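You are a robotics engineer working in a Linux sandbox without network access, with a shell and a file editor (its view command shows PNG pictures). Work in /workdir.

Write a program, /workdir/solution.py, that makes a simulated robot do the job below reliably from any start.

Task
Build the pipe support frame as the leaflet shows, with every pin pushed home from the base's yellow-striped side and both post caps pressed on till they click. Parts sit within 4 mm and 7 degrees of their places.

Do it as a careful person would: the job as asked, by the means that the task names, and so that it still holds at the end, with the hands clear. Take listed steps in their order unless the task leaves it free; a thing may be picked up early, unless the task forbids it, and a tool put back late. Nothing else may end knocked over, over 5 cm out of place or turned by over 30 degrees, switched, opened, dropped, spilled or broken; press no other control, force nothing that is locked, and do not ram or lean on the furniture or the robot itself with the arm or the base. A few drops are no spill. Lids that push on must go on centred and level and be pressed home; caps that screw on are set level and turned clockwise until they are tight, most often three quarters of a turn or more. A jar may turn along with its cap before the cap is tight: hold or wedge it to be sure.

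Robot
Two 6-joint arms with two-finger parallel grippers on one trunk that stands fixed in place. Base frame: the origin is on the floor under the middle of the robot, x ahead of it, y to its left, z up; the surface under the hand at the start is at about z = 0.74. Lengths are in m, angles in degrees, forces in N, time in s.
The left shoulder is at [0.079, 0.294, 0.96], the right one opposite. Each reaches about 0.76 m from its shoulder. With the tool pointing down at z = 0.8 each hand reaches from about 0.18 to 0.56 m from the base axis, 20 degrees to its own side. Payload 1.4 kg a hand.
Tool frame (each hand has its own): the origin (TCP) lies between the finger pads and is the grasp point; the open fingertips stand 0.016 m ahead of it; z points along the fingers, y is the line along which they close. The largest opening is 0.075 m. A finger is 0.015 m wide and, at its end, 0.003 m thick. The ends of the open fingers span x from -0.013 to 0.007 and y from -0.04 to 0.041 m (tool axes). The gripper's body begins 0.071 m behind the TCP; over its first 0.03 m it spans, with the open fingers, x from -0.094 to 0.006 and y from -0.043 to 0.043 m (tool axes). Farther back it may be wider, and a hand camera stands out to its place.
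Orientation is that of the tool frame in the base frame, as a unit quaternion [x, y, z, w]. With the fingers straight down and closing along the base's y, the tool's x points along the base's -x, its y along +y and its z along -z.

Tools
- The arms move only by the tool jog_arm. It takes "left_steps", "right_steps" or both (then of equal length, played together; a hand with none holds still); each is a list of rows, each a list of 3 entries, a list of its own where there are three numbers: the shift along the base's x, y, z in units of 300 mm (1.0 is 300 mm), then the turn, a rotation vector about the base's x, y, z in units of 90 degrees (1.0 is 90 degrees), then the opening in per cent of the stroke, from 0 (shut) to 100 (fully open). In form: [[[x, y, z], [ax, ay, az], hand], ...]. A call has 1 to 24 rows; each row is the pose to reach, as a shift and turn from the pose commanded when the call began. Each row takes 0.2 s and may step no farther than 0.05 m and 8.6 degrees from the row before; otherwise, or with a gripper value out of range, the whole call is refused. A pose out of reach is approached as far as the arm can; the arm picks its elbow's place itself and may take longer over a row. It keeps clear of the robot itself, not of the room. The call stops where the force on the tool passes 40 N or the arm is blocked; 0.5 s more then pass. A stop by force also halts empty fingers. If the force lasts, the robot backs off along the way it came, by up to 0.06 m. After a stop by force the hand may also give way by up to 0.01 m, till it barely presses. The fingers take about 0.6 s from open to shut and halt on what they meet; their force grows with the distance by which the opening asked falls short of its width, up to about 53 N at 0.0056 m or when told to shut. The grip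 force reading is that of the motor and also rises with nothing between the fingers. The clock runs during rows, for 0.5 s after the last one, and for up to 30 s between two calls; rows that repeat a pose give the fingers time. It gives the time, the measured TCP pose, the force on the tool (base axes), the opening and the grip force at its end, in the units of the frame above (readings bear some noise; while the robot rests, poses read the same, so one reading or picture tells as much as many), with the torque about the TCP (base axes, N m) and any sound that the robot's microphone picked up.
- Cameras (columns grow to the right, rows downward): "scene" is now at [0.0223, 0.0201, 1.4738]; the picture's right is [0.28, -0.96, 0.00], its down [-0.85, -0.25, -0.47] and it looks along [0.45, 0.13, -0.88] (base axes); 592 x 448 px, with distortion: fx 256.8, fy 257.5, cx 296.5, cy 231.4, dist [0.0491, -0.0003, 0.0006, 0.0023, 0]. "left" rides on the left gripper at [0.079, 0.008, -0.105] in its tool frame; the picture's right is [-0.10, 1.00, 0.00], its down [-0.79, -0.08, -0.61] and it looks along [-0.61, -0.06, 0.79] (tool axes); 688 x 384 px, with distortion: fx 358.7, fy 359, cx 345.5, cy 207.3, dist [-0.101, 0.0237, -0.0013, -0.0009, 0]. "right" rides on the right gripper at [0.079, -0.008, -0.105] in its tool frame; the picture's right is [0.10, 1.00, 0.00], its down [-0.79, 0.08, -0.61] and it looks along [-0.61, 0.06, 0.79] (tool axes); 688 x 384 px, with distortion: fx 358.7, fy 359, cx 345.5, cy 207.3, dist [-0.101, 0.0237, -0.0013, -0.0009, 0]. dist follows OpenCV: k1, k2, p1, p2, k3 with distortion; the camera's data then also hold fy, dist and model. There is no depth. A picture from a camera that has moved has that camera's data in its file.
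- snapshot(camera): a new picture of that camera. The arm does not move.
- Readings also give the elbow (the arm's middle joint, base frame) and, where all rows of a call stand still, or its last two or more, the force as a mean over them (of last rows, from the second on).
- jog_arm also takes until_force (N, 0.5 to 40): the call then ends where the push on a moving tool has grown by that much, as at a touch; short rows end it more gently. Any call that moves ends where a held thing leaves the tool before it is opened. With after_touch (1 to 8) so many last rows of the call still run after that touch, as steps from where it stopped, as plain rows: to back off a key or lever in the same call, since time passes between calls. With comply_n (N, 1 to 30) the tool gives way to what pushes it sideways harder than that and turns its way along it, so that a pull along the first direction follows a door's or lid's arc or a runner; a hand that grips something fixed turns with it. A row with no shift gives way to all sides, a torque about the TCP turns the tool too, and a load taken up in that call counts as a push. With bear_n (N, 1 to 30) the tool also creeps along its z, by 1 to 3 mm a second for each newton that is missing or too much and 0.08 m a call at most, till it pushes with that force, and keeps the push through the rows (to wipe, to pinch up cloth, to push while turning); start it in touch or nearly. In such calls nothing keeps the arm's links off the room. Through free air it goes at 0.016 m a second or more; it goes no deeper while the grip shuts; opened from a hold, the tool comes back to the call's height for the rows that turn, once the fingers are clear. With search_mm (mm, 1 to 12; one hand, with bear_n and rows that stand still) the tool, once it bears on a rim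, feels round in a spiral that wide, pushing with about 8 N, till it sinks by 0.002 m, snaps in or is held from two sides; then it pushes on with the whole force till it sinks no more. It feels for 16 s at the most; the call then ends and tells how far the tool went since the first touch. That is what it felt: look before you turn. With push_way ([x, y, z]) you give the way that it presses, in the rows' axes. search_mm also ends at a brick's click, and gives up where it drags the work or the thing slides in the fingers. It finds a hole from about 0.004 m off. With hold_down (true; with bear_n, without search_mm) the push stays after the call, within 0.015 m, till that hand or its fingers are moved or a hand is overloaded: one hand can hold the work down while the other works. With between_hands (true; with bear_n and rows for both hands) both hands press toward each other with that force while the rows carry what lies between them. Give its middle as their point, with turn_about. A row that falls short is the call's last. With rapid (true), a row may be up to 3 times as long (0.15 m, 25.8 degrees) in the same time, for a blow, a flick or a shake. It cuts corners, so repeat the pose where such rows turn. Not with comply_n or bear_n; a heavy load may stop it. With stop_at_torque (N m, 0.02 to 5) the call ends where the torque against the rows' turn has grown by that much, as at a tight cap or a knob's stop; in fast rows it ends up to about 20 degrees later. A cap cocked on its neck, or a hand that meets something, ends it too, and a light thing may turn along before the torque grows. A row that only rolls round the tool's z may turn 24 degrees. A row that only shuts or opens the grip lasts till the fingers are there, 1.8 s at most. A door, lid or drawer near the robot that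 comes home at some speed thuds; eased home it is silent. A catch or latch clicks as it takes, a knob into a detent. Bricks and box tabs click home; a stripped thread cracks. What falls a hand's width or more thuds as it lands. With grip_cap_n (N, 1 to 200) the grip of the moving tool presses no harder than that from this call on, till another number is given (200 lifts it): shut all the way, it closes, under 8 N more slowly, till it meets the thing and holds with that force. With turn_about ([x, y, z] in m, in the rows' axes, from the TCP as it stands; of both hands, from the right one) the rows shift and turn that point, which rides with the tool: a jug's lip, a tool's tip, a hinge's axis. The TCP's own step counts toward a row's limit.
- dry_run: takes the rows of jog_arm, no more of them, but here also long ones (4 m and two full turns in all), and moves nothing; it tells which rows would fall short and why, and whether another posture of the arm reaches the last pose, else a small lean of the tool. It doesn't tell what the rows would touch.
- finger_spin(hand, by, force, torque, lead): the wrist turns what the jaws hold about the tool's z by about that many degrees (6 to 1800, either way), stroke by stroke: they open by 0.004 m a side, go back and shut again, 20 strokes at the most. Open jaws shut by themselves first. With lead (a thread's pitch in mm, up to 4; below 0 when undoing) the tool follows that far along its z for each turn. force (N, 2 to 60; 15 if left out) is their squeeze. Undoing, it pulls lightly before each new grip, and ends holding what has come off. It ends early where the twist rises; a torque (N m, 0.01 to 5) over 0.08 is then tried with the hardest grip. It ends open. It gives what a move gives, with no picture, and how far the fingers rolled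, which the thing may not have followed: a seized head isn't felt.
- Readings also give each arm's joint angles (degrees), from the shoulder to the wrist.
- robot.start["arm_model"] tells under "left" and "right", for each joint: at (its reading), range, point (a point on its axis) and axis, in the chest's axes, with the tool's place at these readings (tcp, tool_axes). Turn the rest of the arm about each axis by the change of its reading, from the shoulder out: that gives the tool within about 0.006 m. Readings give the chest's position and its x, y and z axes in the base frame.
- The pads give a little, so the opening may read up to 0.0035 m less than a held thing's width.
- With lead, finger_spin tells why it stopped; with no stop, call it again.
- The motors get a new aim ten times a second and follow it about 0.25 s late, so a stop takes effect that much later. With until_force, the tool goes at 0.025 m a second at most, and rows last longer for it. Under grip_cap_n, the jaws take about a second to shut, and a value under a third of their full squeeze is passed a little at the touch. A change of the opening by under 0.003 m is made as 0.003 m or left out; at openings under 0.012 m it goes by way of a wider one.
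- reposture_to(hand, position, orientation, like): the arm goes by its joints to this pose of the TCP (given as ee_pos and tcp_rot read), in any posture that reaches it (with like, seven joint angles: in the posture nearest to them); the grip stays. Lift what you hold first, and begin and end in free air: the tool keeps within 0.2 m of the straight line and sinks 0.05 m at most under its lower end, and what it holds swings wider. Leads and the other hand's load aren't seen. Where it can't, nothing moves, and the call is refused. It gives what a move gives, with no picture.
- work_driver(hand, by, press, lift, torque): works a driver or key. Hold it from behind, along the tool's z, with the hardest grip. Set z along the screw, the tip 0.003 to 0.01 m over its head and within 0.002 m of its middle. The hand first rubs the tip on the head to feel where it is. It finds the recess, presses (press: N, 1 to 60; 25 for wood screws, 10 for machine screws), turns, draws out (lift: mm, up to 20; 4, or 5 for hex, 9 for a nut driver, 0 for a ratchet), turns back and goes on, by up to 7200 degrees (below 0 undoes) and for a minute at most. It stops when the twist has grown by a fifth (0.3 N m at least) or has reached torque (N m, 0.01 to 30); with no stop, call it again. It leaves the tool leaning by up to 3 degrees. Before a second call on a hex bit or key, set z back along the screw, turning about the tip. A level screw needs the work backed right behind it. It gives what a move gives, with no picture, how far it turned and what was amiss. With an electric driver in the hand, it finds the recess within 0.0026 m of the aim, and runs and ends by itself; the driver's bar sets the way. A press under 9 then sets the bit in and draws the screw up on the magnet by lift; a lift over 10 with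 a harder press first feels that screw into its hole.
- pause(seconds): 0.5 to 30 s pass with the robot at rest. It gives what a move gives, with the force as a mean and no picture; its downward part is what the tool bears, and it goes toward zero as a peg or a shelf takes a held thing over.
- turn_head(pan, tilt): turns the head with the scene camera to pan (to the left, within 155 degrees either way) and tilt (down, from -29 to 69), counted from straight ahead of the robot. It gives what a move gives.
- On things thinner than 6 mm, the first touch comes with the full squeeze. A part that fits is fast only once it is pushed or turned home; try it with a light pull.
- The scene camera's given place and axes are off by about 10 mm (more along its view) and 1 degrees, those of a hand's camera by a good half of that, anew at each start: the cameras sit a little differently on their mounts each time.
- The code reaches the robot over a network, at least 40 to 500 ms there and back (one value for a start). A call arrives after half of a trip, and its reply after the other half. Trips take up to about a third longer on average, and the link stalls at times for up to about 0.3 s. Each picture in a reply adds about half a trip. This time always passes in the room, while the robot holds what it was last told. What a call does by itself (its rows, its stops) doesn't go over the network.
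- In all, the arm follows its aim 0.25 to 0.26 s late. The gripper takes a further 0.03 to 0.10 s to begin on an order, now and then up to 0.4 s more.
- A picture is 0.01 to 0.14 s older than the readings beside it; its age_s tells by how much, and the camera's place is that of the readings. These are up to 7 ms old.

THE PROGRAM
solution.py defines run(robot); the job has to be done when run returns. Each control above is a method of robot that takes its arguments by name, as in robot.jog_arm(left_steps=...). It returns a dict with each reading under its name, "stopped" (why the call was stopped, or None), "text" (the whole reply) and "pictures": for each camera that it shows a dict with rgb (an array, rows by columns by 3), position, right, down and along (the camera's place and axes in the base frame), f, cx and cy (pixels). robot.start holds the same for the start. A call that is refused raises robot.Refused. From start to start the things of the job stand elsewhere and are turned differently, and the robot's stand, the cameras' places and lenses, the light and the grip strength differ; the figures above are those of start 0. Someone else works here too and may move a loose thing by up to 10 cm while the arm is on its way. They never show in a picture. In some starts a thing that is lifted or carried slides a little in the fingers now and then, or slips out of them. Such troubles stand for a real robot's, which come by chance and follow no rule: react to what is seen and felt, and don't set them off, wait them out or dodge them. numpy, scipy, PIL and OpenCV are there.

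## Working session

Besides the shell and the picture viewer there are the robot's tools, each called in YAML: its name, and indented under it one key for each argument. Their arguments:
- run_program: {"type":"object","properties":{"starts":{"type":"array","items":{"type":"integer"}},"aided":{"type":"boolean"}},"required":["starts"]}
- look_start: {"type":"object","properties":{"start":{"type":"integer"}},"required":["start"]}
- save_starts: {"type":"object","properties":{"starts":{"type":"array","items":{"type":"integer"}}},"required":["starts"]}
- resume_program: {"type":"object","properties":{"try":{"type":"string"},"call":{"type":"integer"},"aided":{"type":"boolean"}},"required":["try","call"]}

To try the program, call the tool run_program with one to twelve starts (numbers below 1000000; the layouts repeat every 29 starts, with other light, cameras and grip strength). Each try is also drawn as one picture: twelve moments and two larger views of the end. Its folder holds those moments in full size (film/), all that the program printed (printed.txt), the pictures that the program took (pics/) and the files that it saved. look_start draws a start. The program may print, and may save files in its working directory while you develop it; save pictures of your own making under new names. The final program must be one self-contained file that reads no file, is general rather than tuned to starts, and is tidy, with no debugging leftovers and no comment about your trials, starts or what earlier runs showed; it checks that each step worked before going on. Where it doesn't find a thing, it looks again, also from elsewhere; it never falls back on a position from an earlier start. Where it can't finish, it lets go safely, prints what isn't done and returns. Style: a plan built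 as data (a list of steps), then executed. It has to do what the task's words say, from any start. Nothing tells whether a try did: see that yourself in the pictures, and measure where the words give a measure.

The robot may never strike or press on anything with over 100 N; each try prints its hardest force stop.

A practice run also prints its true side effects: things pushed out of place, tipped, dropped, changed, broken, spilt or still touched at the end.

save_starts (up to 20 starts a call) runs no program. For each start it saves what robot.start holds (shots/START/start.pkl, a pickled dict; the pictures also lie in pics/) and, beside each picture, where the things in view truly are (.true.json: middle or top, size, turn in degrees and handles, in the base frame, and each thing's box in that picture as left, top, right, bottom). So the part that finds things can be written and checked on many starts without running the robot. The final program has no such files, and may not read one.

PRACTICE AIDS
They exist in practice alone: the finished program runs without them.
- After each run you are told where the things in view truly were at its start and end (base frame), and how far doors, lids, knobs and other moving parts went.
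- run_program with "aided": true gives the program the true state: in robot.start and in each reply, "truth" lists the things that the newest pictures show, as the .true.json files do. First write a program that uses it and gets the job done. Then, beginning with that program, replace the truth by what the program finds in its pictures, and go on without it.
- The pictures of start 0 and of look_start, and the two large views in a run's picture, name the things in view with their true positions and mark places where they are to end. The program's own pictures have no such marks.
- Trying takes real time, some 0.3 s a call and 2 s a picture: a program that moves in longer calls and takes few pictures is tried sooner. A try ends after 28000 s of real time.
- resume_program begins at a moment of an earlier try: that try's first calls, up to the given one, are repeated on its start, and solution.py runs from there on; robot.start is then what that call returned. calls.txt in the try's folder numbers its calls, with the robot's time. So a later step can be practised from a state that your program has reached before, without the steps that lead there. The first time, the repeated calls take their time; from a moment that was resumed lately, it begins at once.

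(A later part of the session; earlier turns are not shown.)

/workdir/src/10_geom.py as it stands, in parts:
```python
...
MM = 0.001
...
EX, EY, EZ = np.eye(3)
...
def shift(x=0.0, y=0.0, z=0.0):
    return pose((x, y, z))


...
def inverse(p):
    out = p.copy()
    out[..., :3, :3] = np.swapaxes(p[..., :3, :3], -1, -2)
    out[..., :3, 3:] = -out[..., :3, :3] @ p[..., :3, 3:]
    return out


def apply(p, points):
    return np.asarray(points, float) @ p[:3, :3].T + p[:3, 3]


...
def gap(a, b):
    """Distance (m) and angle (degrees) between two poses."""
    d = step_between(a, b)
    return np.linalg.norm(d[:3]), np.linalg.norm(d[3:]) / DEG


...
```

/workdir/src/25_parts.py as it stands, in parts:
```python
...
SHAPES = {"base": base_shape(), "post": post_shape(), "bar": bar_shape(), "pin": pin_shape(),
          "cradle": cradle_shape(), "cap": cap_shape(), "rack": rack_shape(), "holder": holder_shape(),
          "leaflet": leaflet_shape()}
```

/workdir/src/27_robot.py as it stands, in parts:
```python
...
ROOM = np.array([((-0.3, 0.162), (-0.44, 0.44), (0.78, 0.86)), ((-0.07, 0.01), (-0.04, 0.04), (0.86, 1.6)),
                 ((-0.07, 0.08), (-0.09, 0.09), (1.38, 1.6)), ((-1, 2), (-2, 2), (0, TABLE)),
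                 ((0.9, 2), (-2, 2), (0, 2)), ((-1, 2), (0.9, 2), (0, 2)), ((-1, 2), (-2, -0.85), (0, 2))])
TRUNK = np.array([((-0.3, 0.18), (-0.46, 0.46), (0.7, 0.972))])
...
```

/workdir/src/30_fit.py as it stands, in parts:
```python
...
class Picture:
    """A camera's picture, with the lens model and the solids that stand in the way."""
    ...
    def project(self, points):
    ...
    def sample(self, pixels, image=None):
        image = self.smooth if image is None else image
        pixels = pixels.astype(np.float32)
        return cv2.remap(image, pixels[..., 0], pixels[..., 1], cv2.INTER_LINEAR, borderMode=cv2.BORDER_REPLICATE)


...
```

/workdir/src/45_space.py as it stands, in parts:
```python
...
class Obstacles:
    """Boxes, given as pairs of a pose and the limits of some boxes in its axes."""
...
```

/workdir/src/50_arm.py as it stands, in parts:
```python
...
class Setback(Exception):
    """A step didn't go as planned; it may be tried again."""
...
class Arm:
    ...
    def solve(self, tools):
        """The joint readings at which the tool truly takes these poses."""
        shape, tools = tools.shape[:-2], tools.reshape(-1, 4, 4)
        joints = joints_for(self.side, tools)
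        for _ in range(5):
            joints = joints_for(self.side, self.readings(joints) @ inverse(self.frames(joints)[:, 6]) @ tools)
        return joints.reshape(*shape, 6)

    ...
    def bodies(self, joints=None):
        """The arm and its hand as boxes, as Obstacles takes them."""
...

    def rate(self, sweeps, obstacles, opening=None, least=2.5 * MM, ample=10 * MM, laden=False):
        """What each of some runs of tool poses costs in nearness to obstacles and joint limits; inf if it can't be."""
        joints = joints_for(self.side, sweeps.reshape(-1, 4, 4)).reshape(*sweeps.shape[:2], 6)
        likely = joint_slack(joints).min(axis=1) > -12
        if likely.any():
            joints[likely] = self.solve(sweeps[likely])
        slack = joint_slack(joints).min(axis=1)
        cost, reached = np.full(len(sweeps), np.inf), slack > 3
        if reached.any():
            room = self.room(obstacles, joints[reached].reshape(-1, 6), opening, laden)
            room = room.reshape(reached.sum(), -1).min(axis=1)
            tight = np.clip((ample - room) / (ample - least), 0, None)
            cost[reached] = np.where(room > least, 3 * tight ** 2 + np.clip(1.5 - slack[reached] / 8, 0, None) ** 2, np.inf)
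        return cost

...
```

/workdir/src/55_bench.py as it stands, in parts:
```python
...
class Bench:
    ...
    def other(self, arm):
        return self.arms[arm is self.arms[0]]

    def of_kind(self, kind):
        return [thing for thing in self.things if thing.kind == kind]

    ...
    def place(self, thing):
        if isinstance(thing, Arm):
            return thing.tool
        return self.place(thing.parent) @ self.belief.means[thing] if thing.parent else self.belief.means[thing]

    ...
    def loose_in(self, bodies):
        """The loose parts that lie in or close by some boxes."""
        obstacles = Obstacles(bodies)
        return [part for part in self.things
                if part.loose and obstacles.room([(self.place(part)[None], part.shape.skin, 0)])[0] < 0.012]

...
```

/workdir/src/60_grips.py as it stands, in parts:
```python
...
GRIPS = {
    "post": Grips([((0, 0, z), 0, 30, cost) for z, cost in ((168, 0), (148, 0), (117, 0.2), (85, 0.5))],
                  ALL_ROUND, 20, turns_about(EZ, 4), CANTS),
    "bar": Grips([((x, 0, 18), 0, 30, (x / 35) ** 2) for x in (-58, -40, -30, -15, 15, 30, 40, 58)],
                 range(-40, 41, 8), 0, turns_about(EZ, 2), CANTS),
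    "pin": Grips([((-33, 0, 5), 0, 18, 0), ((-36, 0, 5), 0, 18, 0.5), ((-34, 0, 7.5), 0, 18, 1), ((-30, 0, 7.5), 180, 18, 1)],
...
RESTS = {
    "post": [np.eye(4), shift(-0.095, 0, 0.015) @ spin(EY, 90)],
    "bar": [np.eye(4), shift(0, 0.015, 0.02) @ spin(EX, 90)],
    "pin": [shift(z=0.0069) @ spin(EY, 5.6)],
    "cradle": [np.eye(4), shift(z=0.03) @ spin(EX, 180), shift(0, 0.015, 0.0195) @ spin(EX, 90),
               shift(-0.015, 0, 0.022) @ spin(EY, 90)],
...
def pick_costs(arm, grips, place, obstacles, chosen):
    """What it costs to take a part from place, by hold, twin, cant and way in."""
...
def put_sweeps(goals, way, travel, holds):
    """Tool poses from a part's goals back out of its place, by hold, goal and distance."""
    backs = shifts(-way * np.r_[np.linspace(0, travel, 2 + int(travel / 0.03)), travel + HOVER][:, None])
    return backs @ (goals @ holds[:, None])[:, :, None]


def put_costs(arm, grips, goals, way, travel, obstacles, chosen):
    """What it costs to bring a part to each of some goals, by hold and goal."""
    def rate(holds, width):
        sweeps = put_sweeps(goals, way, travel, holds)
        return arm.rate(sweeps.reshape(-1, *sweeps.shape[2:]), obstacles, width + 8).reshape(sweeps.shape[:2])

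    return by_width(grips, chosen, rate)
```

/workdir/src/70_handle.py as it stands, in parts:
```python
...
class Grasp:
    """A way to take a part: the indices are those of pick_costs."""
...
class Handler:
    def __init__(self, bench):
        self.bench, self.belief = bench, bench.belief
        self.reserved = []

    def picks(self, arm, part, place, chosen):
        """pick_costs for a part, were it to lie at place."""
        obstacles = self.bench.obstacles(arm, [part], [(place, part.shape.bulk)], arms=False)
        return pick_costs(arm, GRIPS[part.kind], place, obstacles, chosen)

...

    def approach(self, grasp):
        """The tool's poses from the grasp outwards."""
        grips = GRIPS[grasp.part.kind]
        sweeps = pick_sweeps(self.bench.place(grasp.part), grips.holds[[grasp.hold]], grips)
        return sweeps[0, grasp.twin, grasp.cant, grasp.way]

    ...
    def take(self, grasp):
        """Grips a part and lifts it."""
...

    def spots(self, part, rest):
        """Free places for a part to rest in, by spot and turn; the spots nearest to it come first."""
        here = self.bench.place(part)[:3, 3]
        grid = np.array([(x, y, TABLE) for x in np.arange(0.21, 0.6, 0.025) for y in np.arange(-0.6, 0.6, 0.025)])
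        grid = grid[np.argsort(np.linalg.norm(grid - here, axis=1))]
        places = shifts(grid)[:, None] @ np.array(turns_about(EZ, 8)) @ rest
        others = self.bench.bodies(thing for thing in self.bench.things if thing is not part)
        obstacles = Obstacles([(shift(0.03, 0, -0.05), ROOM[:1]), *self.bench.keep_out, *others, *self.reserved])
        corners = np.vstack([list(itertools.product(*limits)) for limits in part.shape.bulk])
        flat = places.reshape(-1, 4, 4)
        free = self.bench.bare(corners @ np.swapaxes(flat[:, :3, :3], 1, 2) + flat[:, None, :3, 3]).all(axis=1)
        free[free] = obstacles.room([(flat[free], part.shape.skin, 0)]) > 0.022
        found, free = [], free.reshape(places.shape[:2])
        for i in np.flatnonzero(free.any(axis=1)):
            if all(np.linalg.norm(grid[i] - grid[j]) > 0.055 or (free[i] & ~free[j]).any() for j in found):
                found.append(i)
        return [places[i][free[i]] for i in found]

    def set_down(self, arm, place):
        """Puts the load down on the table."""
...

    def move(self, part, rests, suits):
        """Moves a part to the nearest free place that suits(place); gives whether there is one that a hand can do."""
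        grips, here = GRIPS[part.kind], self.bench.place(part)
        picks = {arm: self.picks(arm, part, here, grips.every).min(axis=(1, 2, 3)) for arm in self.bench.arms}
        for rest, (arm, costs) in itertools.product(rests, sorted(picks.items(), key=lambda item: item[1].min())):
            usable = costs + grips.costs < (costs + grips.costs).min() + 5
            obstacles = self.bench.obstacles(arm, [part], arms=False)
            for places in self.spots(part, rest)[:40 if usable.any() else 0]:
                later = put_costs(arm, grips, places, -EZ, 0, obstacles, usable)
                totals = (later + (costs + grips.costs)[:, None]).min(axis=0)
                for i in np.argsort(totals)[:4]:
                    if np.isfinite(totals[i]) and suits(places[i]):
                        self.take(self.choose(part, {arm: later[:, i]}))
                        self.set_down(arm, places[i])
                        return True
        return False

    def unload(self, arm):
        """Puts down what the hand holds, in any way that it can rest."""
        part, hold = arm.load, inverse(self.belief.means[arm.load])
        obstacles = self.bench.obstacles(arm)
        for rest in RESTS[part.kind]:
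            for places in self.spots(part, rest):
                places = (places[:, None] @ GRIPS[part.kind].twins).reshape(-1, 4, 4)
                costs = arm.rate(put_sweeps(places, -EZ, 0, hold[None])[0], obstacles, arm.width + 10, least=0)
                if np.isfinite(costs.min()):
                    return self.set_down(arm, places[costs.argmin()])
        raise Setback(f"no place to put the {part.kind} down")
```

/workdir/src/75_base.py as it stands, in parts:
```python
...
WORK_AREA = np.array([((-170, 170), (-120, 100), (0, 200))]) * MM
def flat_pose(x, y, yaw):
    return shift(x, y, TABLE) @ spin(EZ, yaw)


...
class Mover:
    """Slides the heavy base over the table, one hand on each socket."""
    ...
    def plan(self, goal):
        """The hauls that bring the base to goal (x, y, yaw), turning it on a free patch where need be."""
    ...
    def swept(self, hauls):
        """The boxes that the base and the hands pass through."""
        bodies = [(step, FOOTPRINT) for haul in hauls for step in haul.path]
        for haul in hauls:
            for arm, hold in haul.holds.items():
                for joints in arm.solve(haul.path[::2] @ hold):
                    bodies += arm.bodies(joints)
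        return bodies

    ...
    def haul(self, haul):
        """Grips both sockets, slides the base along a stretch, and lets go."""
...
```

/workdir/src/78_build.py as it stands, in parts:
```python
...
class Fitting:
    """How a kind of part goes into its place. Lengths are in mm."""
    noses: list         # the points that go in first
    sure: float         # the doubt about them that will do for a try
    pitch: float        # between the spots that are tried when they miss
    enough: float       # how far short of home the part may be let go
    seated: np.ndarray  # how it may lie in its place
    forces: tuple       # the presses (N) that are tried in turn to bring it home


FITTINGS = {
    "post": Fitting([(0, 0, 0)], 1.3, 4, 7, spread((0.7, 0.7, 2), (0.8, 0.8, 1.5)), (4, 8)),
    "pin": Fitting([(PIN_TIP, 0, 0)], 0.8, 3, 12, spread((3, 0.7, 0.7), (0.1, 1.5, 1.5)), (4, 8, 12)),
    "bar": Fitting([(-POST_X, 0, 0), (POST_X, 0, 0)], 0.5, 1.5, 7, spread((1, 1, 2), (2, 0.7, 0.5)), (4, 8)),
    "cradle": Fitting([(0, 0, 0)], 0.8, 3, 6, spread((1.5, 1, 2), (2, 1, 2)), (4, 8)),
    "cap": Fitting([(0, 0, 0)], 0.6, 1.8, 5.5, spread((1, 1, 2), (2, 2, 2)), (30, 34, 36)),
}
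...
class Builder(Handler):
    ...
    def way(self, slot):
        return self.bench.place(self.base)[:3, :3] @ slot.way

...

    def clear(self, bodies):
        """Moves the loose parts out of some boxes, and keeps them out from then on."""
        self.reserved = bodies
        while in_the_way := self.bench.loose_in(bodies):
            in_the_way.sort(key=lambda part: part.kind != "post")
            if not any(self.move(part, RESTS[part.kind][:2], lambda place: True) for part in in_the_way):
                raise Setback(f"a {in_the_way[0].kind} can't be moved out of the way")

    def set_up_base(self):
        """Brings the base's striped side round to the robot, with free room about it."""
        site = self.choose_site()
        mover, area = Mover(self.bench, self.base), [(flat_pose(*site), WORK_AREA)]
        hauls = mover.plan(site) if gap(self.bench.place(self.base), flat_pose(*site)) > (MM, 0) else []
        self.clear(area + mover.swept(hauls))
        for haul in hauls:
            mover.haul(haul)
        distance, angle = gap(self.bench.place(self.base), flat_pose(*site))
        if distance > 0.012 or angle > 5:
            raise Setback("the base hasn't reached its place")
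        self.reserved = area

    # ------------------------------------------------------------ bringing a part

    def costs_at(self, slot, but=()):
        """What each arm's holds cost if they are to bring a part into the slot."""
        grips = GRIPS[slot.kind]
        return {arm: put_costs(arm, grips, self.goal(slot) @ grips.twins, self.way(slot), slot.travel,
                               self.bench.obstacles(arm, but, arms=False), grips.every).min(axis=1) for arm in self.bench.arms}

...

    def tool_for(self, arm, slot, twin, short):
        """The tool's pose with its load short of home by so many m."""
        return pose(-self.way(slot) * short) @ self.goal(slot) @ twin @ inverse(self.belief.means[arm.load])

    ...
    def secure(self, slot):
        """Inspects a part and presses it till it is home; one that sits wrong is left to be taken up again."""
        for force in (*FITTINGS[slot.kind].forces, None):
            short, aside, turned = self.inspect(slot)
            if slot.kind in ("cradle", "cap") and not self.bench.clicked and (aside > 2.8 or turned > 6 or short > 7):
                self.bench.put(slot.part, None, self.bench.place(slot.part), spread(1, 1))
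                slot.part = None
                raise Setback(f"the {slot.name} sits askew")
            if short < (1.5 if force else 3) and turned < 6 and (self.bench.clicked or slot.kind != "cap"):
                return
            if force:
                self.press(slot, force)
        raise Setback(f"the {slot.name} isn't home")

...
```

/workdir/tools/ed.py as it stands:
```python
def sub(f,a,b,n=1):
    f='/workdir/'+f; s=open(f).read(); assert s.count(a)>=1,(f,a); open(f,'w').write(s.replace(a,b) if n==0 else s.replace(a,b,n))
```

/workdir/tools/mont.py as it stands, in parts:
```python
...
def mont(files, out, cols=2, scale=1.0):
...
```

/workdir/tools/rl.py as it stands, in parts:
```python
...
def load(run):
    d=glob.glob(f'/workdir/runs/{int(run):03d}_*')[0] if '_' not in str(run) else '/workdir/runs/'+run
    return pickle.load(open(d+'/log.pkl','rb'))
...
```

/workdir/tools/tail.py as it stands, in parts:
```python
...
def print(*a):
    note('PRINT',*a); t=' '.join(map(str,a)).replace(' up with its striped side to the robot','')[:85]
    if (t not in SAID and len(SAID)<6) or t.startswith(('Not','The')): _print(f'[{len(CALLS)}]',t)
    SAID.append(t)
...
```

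View /workdir/view/a.png

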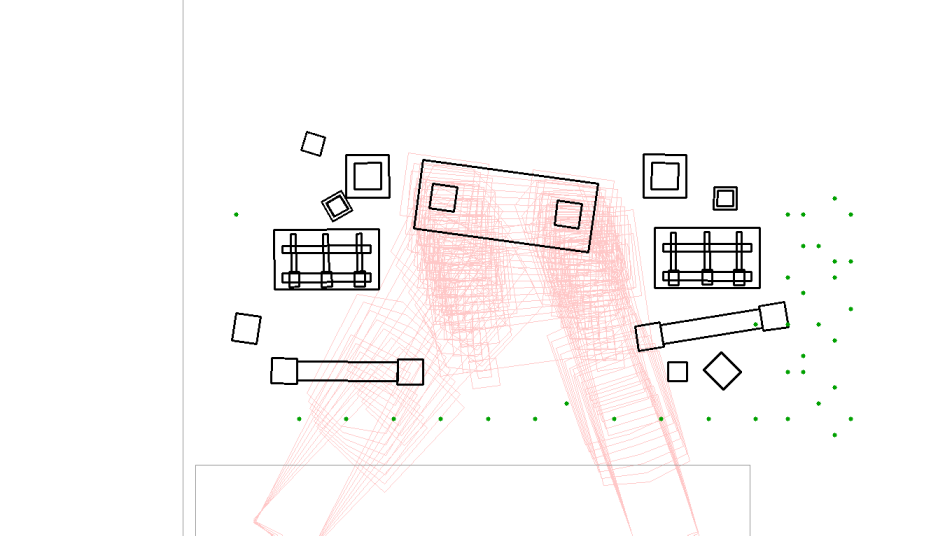

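```bash
cd /workdir; cat > /tmp/e.py <<'E'
from ed import sub
s=open('/workdir/src/78_build.py').read()
def cut(a,b): 
    i=s.index(a); j=s.index(b,i); return s[i:j]
sub('src/78_build.py',cut('    def clear(self, bodies):','    def set_up_base'),'')
sub('src/78_build.py',cut('        mover, area = Mover','        for haul in hauls'),'''        mover, self.work_area = Mover(self.bench, self.base), [(flat_pose(*site), WORK_AREA)]
        hauls = mover.plan(site) if gap(self.bench.place(self.base), flat_pose(*site))[0] > MM else []
        if hauls:
            self.clear(mover.swept(hauls))
''')
sub('src/78_build.py','        self.reserved = area\n','')
sub('src/78_build.py',cut('    def costs_at','    def tool_for'),'''    def costs_at(self, slot, but):
        """What each arm's holds cost if they are to bring a part into the slot, by hold and twin."""
        grips = GRIPS[slot.kind]
        return {arm: put_costs(arm, grips, self.goal(slot) @ grips.twins, self.way(slot), slot.travel,
                               self.bench.obstacles(arm, but, arms=False), grips.every) for arm in self.bench.arms}

    def best_grasp(self, slot, parts, costs, but=()):
        later = {arm: cost.min(axis=1) for arm, cost in costs.items()}
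        grasps = filter(None, (self.choose(part, later, but=but) for part in parts))
        return min(grasps, key=lambda g: g.cost + 3 * gap(self.bench.place(g.part), self.goal(slot))[0], default=None)

    def room_for(self, slot, arm, hold, costs):
        """The boxes that the hand and its load pass through at the slot."""
        grips = GRIPS[slot.kind]
        goal = self.goal(slot) @ grips.twins[costs[arm][hold].argmin()]
        tools = put_sweeps(goal[None], self.way(slot), slot.travel, grips.holds[[hold]])[0, 0]
        return arm.swept(tools) + [(tool @ inverse(grips.holds[hold]), SHAPES[slot.kind].bulk) for tool in tools]

    def fetch(self, slot):
        """Takes up a part for the slot; gives the arm that holds it. If need be it makes room, or lays the part anew."""
        for _ in range(6):
            parts = [part for part in self.bench.of_kind(slot.kind) if part.loose]
            if not parts:
                raise Setback(f"no {slot.kind} is to be seen")
            costs = self.costs_at(slot, parts)
            if grasp := self.best_grasp(slot, parts, costs):
                self.take(grasp)
                return grasp.arm
            others = [part for part in self.bench.things if part.loose and part.kind != slot.kind]
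            ideal = self.costs_at(slot, parts + others)
            if grasp := self.best_grasp(slot, parts, ideal, others):
                room = self.room_for(slot, grasp.arm, grasp.hold, ideal) + grasp.arm.swept(self.approach(grasp))
                self.clear(room, parts)
            else:
                self.lay_anew(parts, {arm: cost.min(axis=1) for arm, cost in ideal.items()})
        raise Setback(f"no {slot.kind} can be taken")

''')
sub('src/78_build.py','''            if short < (1.5 if force else 3) and''','''            if short < (FITTINGS[slot.kind].home if force else 3) and''')
sub('src/78_build.py','''    seated: np.ndarray ''','''    home: float         # how far short of home it may seem to be
    seated: np.ndarray ''')
for a,b in (('4, 7, spread','4, 7, 2.5, spread'),('3, 12, spread','3, 12, 1.5, spread'),('1.5, 7, spread','1.5, 7, 2, spread'),('3, 6, spread','3, 6, 2, spread'),('1.8, 5.5, spread','1.8, 5.5, 3, spread')): sub('src/78_build.py',a,b)
s=open('/workdir/src/70_handle.py').read()
sub('src/70_handle.py','self.reserved = []','self.work_area = []')
sub('src/70_handle.py',cut('    def picks(','    def approach'),'''    def picks(self, arm, part, place, chosen, but=()):
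        """pick_costs for a part, were it to lie at place, and were some things not there."""
        obstacles = self.bench.obstacles(arm, [part, *but], [(place, part.shape.bulk)], arms=False)
        return pick_costs(arm, GRIPS[part.kind], place, obstacles, chosen)

    def choose(self, part, later, place=None, but=()):
        """The cheapest grasp of a part, given what each arm's holds cost later on, or None."""
        grasps = []
        for arm, costs in later.items():
            if np.isfinite(costs).any():
                total = self.picks(arm, part, self.bench.place(part) if place is None else place, np.isfinite(costs), but)
                total += (costs + GRIPS[part.kind].costs)[:, None, None, None]
                grasps.append(Grasp(total.min(), arm, part, *np.unravel_index(total.argmin(), total.shape)))
        return min((grasp for grasp in grasps if np.isfinite(grasp.cost)), key=lambda grasp: grasp.cost, default=None)

''')
sub('src/70_handle.py','def spots(self, part, rest):','def spots(self, part, rest, avoid):')
sub('src/70_handle.py','*others, *self.reserved])','*others, *avoid])')
sub('src/70_handle.py','np.arange(0.21, 0.6, 0.025) for y in np.arange(-0.6, 0.6, 0.025)','np.arange(0.21, 0.64, 0.02) for y in np.arange(-0.6, 0.6, 0.02)')
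sub('src/70_handle.py',cut('    def move(','    def unload'),'''    def move(self, part, rests, suits=None, avoid=()):
        """Moves a part to the nearest free place that suits(place); gives whether there is one that a hand can do."""
        grips, here = GRIPS[part.kind], self.bench.place(part)
        picks = {arm: self.picks(arm, part, here, grips.every).min(axis=(1, 2, 3)) + grips.costs for arm in self.bench.arms}
        arms = sorted((arm for arm in picks if np.isfinite(picks[arm].min())), key=lambda arm: picks[arm].min())
        for rest, more, arm in itertools.product(rests, (self.work_area, []), arms):
            obstacles = self.bench.obstacles(arm, [part], arms=False)
            for places in self.spots(part, rest, [*avoid, *more])[:40]:
                later = put_costs(arm, grips, places, -EZ, 0, obstacles, picks[arm] < picks[arm].min() + 5)
                totals = (later + picks[arm][:, None]).min(axis=0)
                for i in np.argsort(totals)[:4]:
                    if np.isfinite(totals[i]) and (suits is None or suits(places[i])):
                        self.take(self.choose(part, {arm: later[:, i]}))
                        self.set_down(arm, places[i])
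                        return True
        return False

    def free(self, part):
        """Clears away what keeps the hands from a part; gives whether there was anything."""
        others = [other for other in self.bench.things if other.loose and other is not part]
        any_hold = {arm: np.zeros(len(GRIPS[part.kind].holds)) for arm in self.bench.arms}
        grasp = not self.choose(part, any_hold) and self.choose(part, any_hold, but=others)
        room = grasp.arm.swept(self.approach(grasp)) if grasp else []
        return any(self.move(other, RESTS[other.kind][:2], avoid=room) for other in self.bench.loose_in(room) if other is not part)

    def clear(self, bodies, but=()):
        """Moves the loose parts, but for some, out of some boxes."""
        for _ in range(12):
            in_the_way = [part for part in self.bench.loose_in(bodies) if part not in but]
            if not in_the_way:
                return
            in_the_way.sort(key=lambda part: -np.ptp(part.shape.skin, axis=0).max())
            if not any(self.move(part, RESTS[part.kind][:2], avoid=bodies) for part in in_the_way):
                if not any(self.free(part) for part in in_the_way):
                    break
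        raise Setback(f"a {in_the_way[0].kind} can't be moved out of the way")

    def lay_anew(self, parts, later):
        """Lays one of some parts so that a hold suits both there and later on, or else turns it or frees it."""
        rests = RESTS[parts[0].kind]
        if not (any(self.move(part, rests, lambda place: self.choose(part, later, place)) for part in parts)
                or any(self.move(part, rests, lambda place: gap(place, self.bench.place(part))[1] > 80) for part in parts)
                or any(self.free(part) for part in parts)):
            raise Setback(f"no {parts[0].kind} can be taken")

''')
sub('src/70_handle.py','''        for rest in RESTS[part.kind]:
            for places in self.spots(part, rest):''','''        for rest, avoid in itertools.product(RESTS[part.kind], (self.work_area, [])):
            for places in self.spots(part, rest, avoid):''')
sub('src/55_bench.py','''        obstacles = Obstacles(bodies)
        return [part''','''        obstacles = Obstacles([(shift(z=-1), ROOM[:1]), *bodies])
        return [part''')
sub('src/50_arm.py','''    def rate(self,''','''    def swept(self, tools):
        """The boxes that the arm and its hand take up at some tool poses."""
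        return [body for joints in self.solve(tools) for body in self.bodies(joints)]

    def rate(self,''')
sub('src/75_base.py','''                for joints in arm.solve(haul.path[::2] @ hold):
                    bodies += arm.bodies(joints)
''','''                bodies += arm.swept(haul.path[::2] @ hold)
''')
E
tools/py /tmp/e.py; tools/build.sh tools/tail.py tools/aided.py; cat > /tmp/a.py <<'E'
from rl import *
ims=[]
for run in ('014_start29','014_start31','014_start36','014_start39','014_start40','014_start43'):
    C=load(run)['calls']; P=[r['pictures']['scene']['rgb'] for n,k,r in C if n=='snapshot' and k['camera']=='scene']
    ims.append(P[3][:,:,::-1])
mont(ims,'/workdir/view/a.png',3,1)
E
tools/py /tmp/a.py
```

```text
(no output)
```

View /workdir/view/a.png

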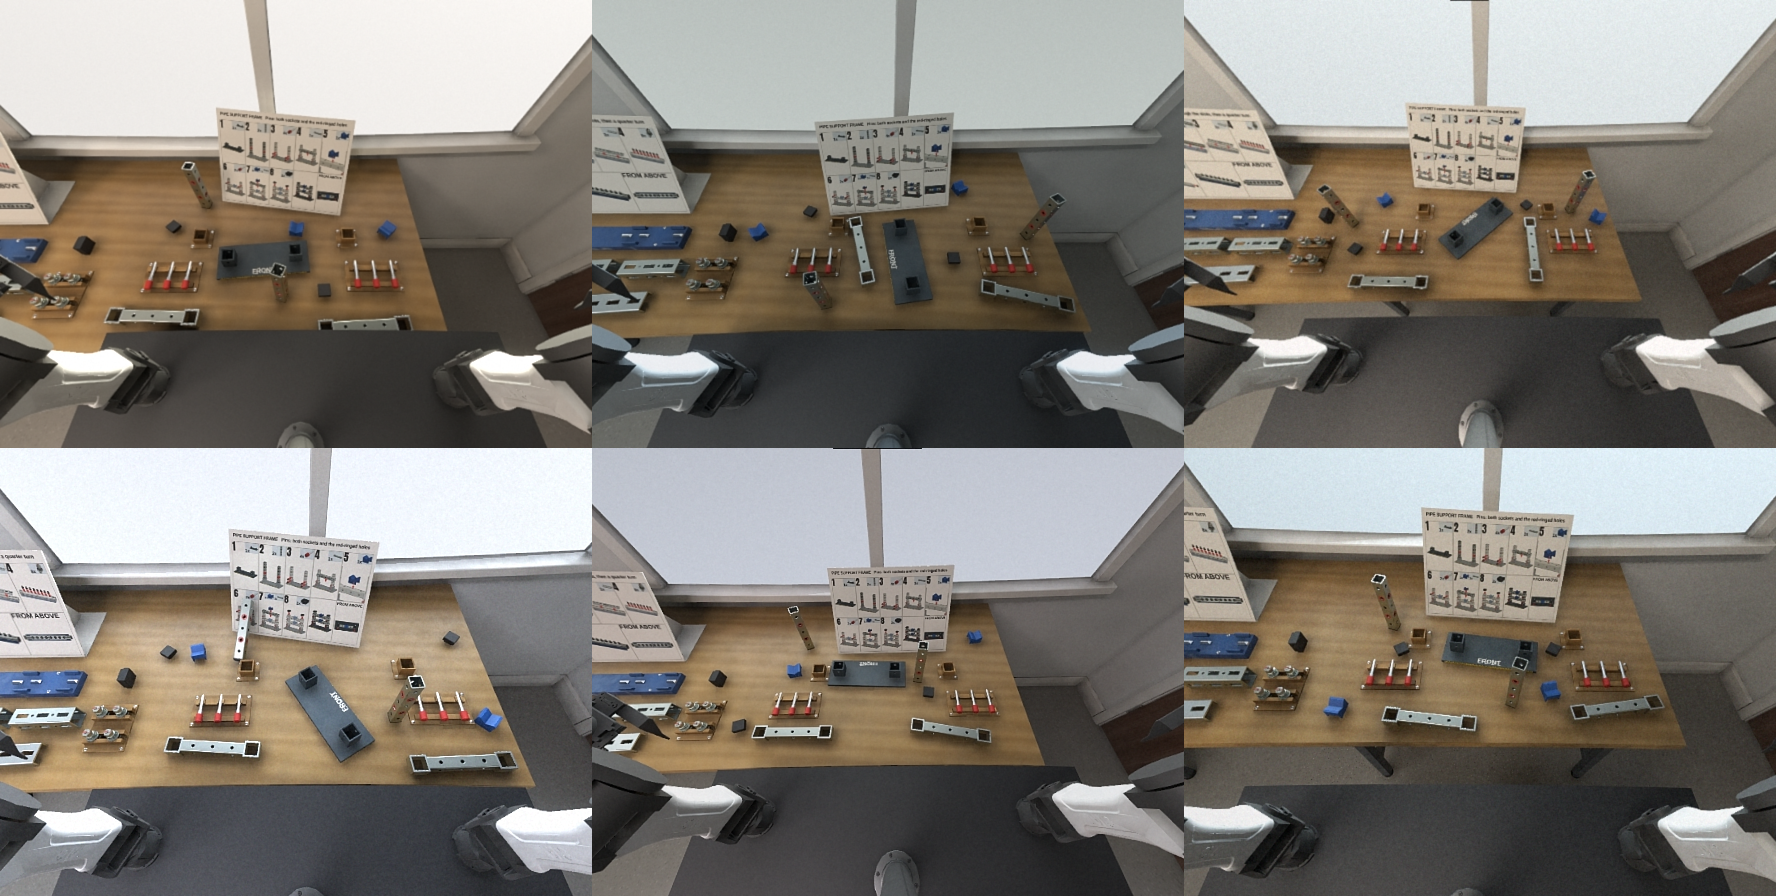

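```bash
cd /workdir
cat > /tmp/a.py <<'E'
from rl import *
ims=[]
def maps(rgb,wood):
    l=np.log(cv2.GaussianBlur(rgb.astype(np.float32),(0,0),.6)+8); w=np.log(wood+8)
    return (l[...,0]-l[...,2])/(w[0]-w[2]), l[...,0]-l[...,1]-(w[0]-w[1]), l[...,1]-w[1]
for run in ('014_start29','014_start31','014_start36','014_start39','014_start40','014_start43'):
    L=load(run); C=L['calls']; out=[]
    for cam in ('scene','left','right'):
        i=[i for i,(n,k,r) in enumerate(C) if n=='snapshot' and k['camera']==cam][3 if cam=='scene' else 0]
        rgb=C[i][2]['pictures'][cam]['rgb']; p=rgb.reshape(-1,3).astype(float); l=np.log(p+8)
        m=(l[:,0]-l[:,2]>.35)&(l[:,0]-l[:,1]<.5)&(l[:,0]-l[:,1]>0.05)&(p[:,1]>40); wood=np.median(p[m],axis=0); out.append(f'{wood} {np.log(wood[0]+8)-np.log(wood[2]+8):.2f}')
        if cam=='left' and run in('014_start29','014_start39','014_start43'):
            t,u,b=maps(rgb,wood)
            col=lambda x:cv2.applyColorMap(np.clip(x*255,0,255).astype(np.uint8),cv2.COLORMAP_JET)
            ims+=[cv2.resize(x[::-1,::-1],None,fx=.7,fy=.7,interpolation=cv2.INTER_AREA) for x in(rgb[:,:,::-1],col((t+1)/2.5),col(u+.5))]
            if run=='014_start29':
                f=[f for f in L['fits'] if f['call']==i and f['kind']=='base'][0]; pic=Picture(C[i][2]['pictures'][cam])
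                X,Y=np.meshgrid(np.arange(-150,150),np.arange(60,-60,-1)); R=pic.sample(pic.project(apply(f['place'],np.stack([X,Y,X*0+12],-1)*MM)))
                g=R.mean(2); t=(g>np.median(g[20:100,30:270])+45)&(abs(X)<70)&(abs(Y)<53); print('text',X[t].min(),X[t].max(),Y[t].min(),Y[t].max(),t.sum())
    print(run,out)
mont(ims,'/workdir/view/a.png',3,1)
E
tools/py /tmp/a.py
```

```text
text -34 35 -49 -32 968
014_start29 ['[125.  97.  65.] 0.60', '[135. 112.  74.] 0.56', '[133. 110.  77.] 0.51']
014_start31 ['[96. 79. 55.] 0.50', '[103.  89.  61.] 0.48', '[122. 100.  69.] 0.52']
014_start36 ['[126.  98.  65.] 0.61', '[131. 104.  66.] 0.63', '[152. 121.  81.] 0.59']
014_start39 ['[159. 133.  99.] 0.45', '[174. 150. 108.] 0.45', '[151. 125. 100.] 0.39']
014_start40 ['[131. 107.  76.] 0.50', '[142. 119.  80.] 0.53', '[153. 125.  88.] 0.52']
014_start43 ['[118.  96.  66.] 0.53', '[111.  88.  56.] 0.62', '[142. 113.  78.] 0.56']
```

View /workdir/view/a.png

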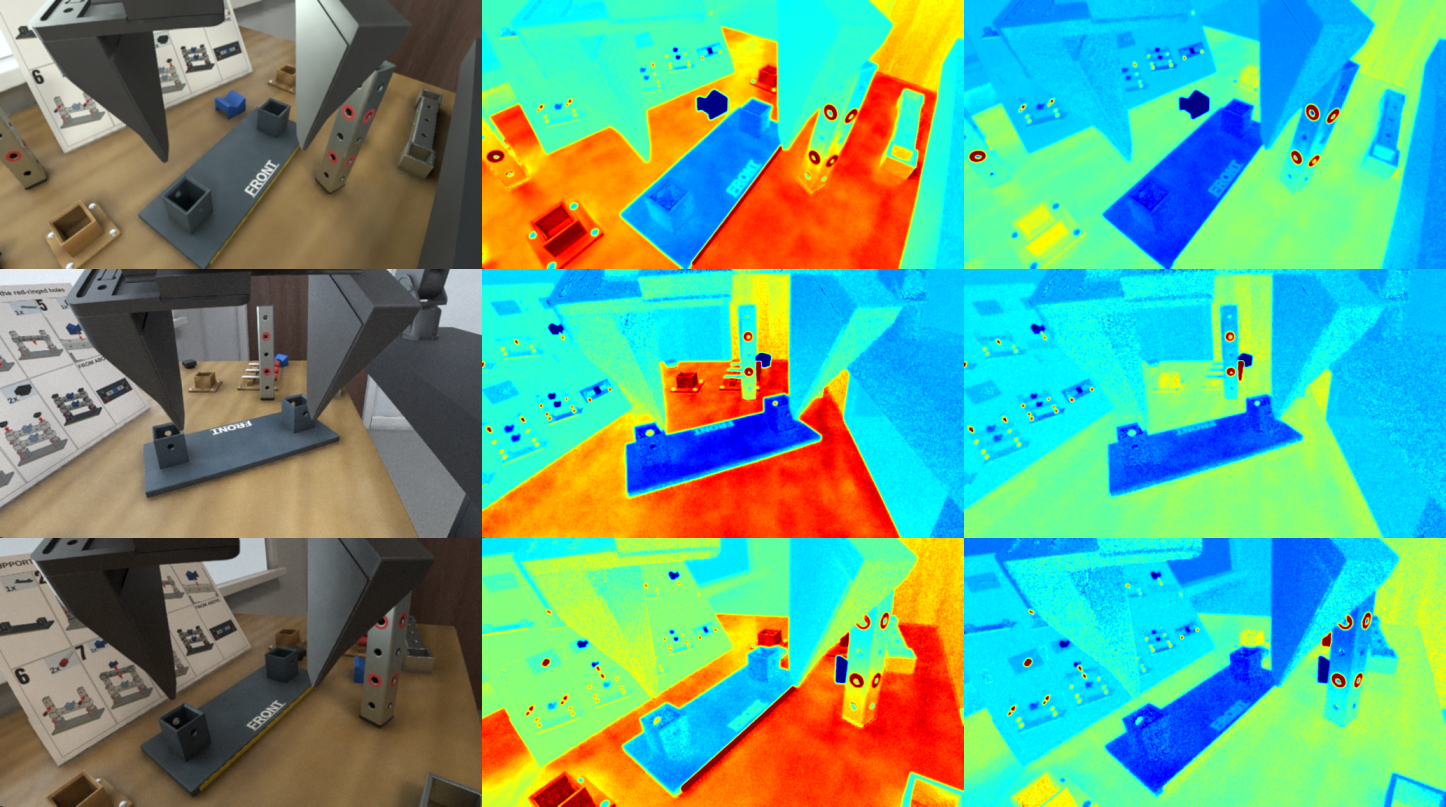

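```bash
cd /workdir; ls; wc -l src/*; df -h . | tail -1
```

```text
pics
runs
shots
solution.py
src
start0
tools
view
   108 src/10_geom.py
   126 src/20_shape.py
   166 src/25_parts.py
   114 src/27_robot.py
   179 src/30_fit.py
    74 src/40_belief.py
    80 src/45_space.py
   257 src/50_arm.py
   231 src/55_bench.py
   166 src/60_grips.py
     5 src/65_survey.py
   194 src/70_handle.py
   161 src/75_base.py
   351 src/78_build.py
    49 src/85_plan.py
  2261 total
/dev/vda        252G  3.9G   78G   5% /
```

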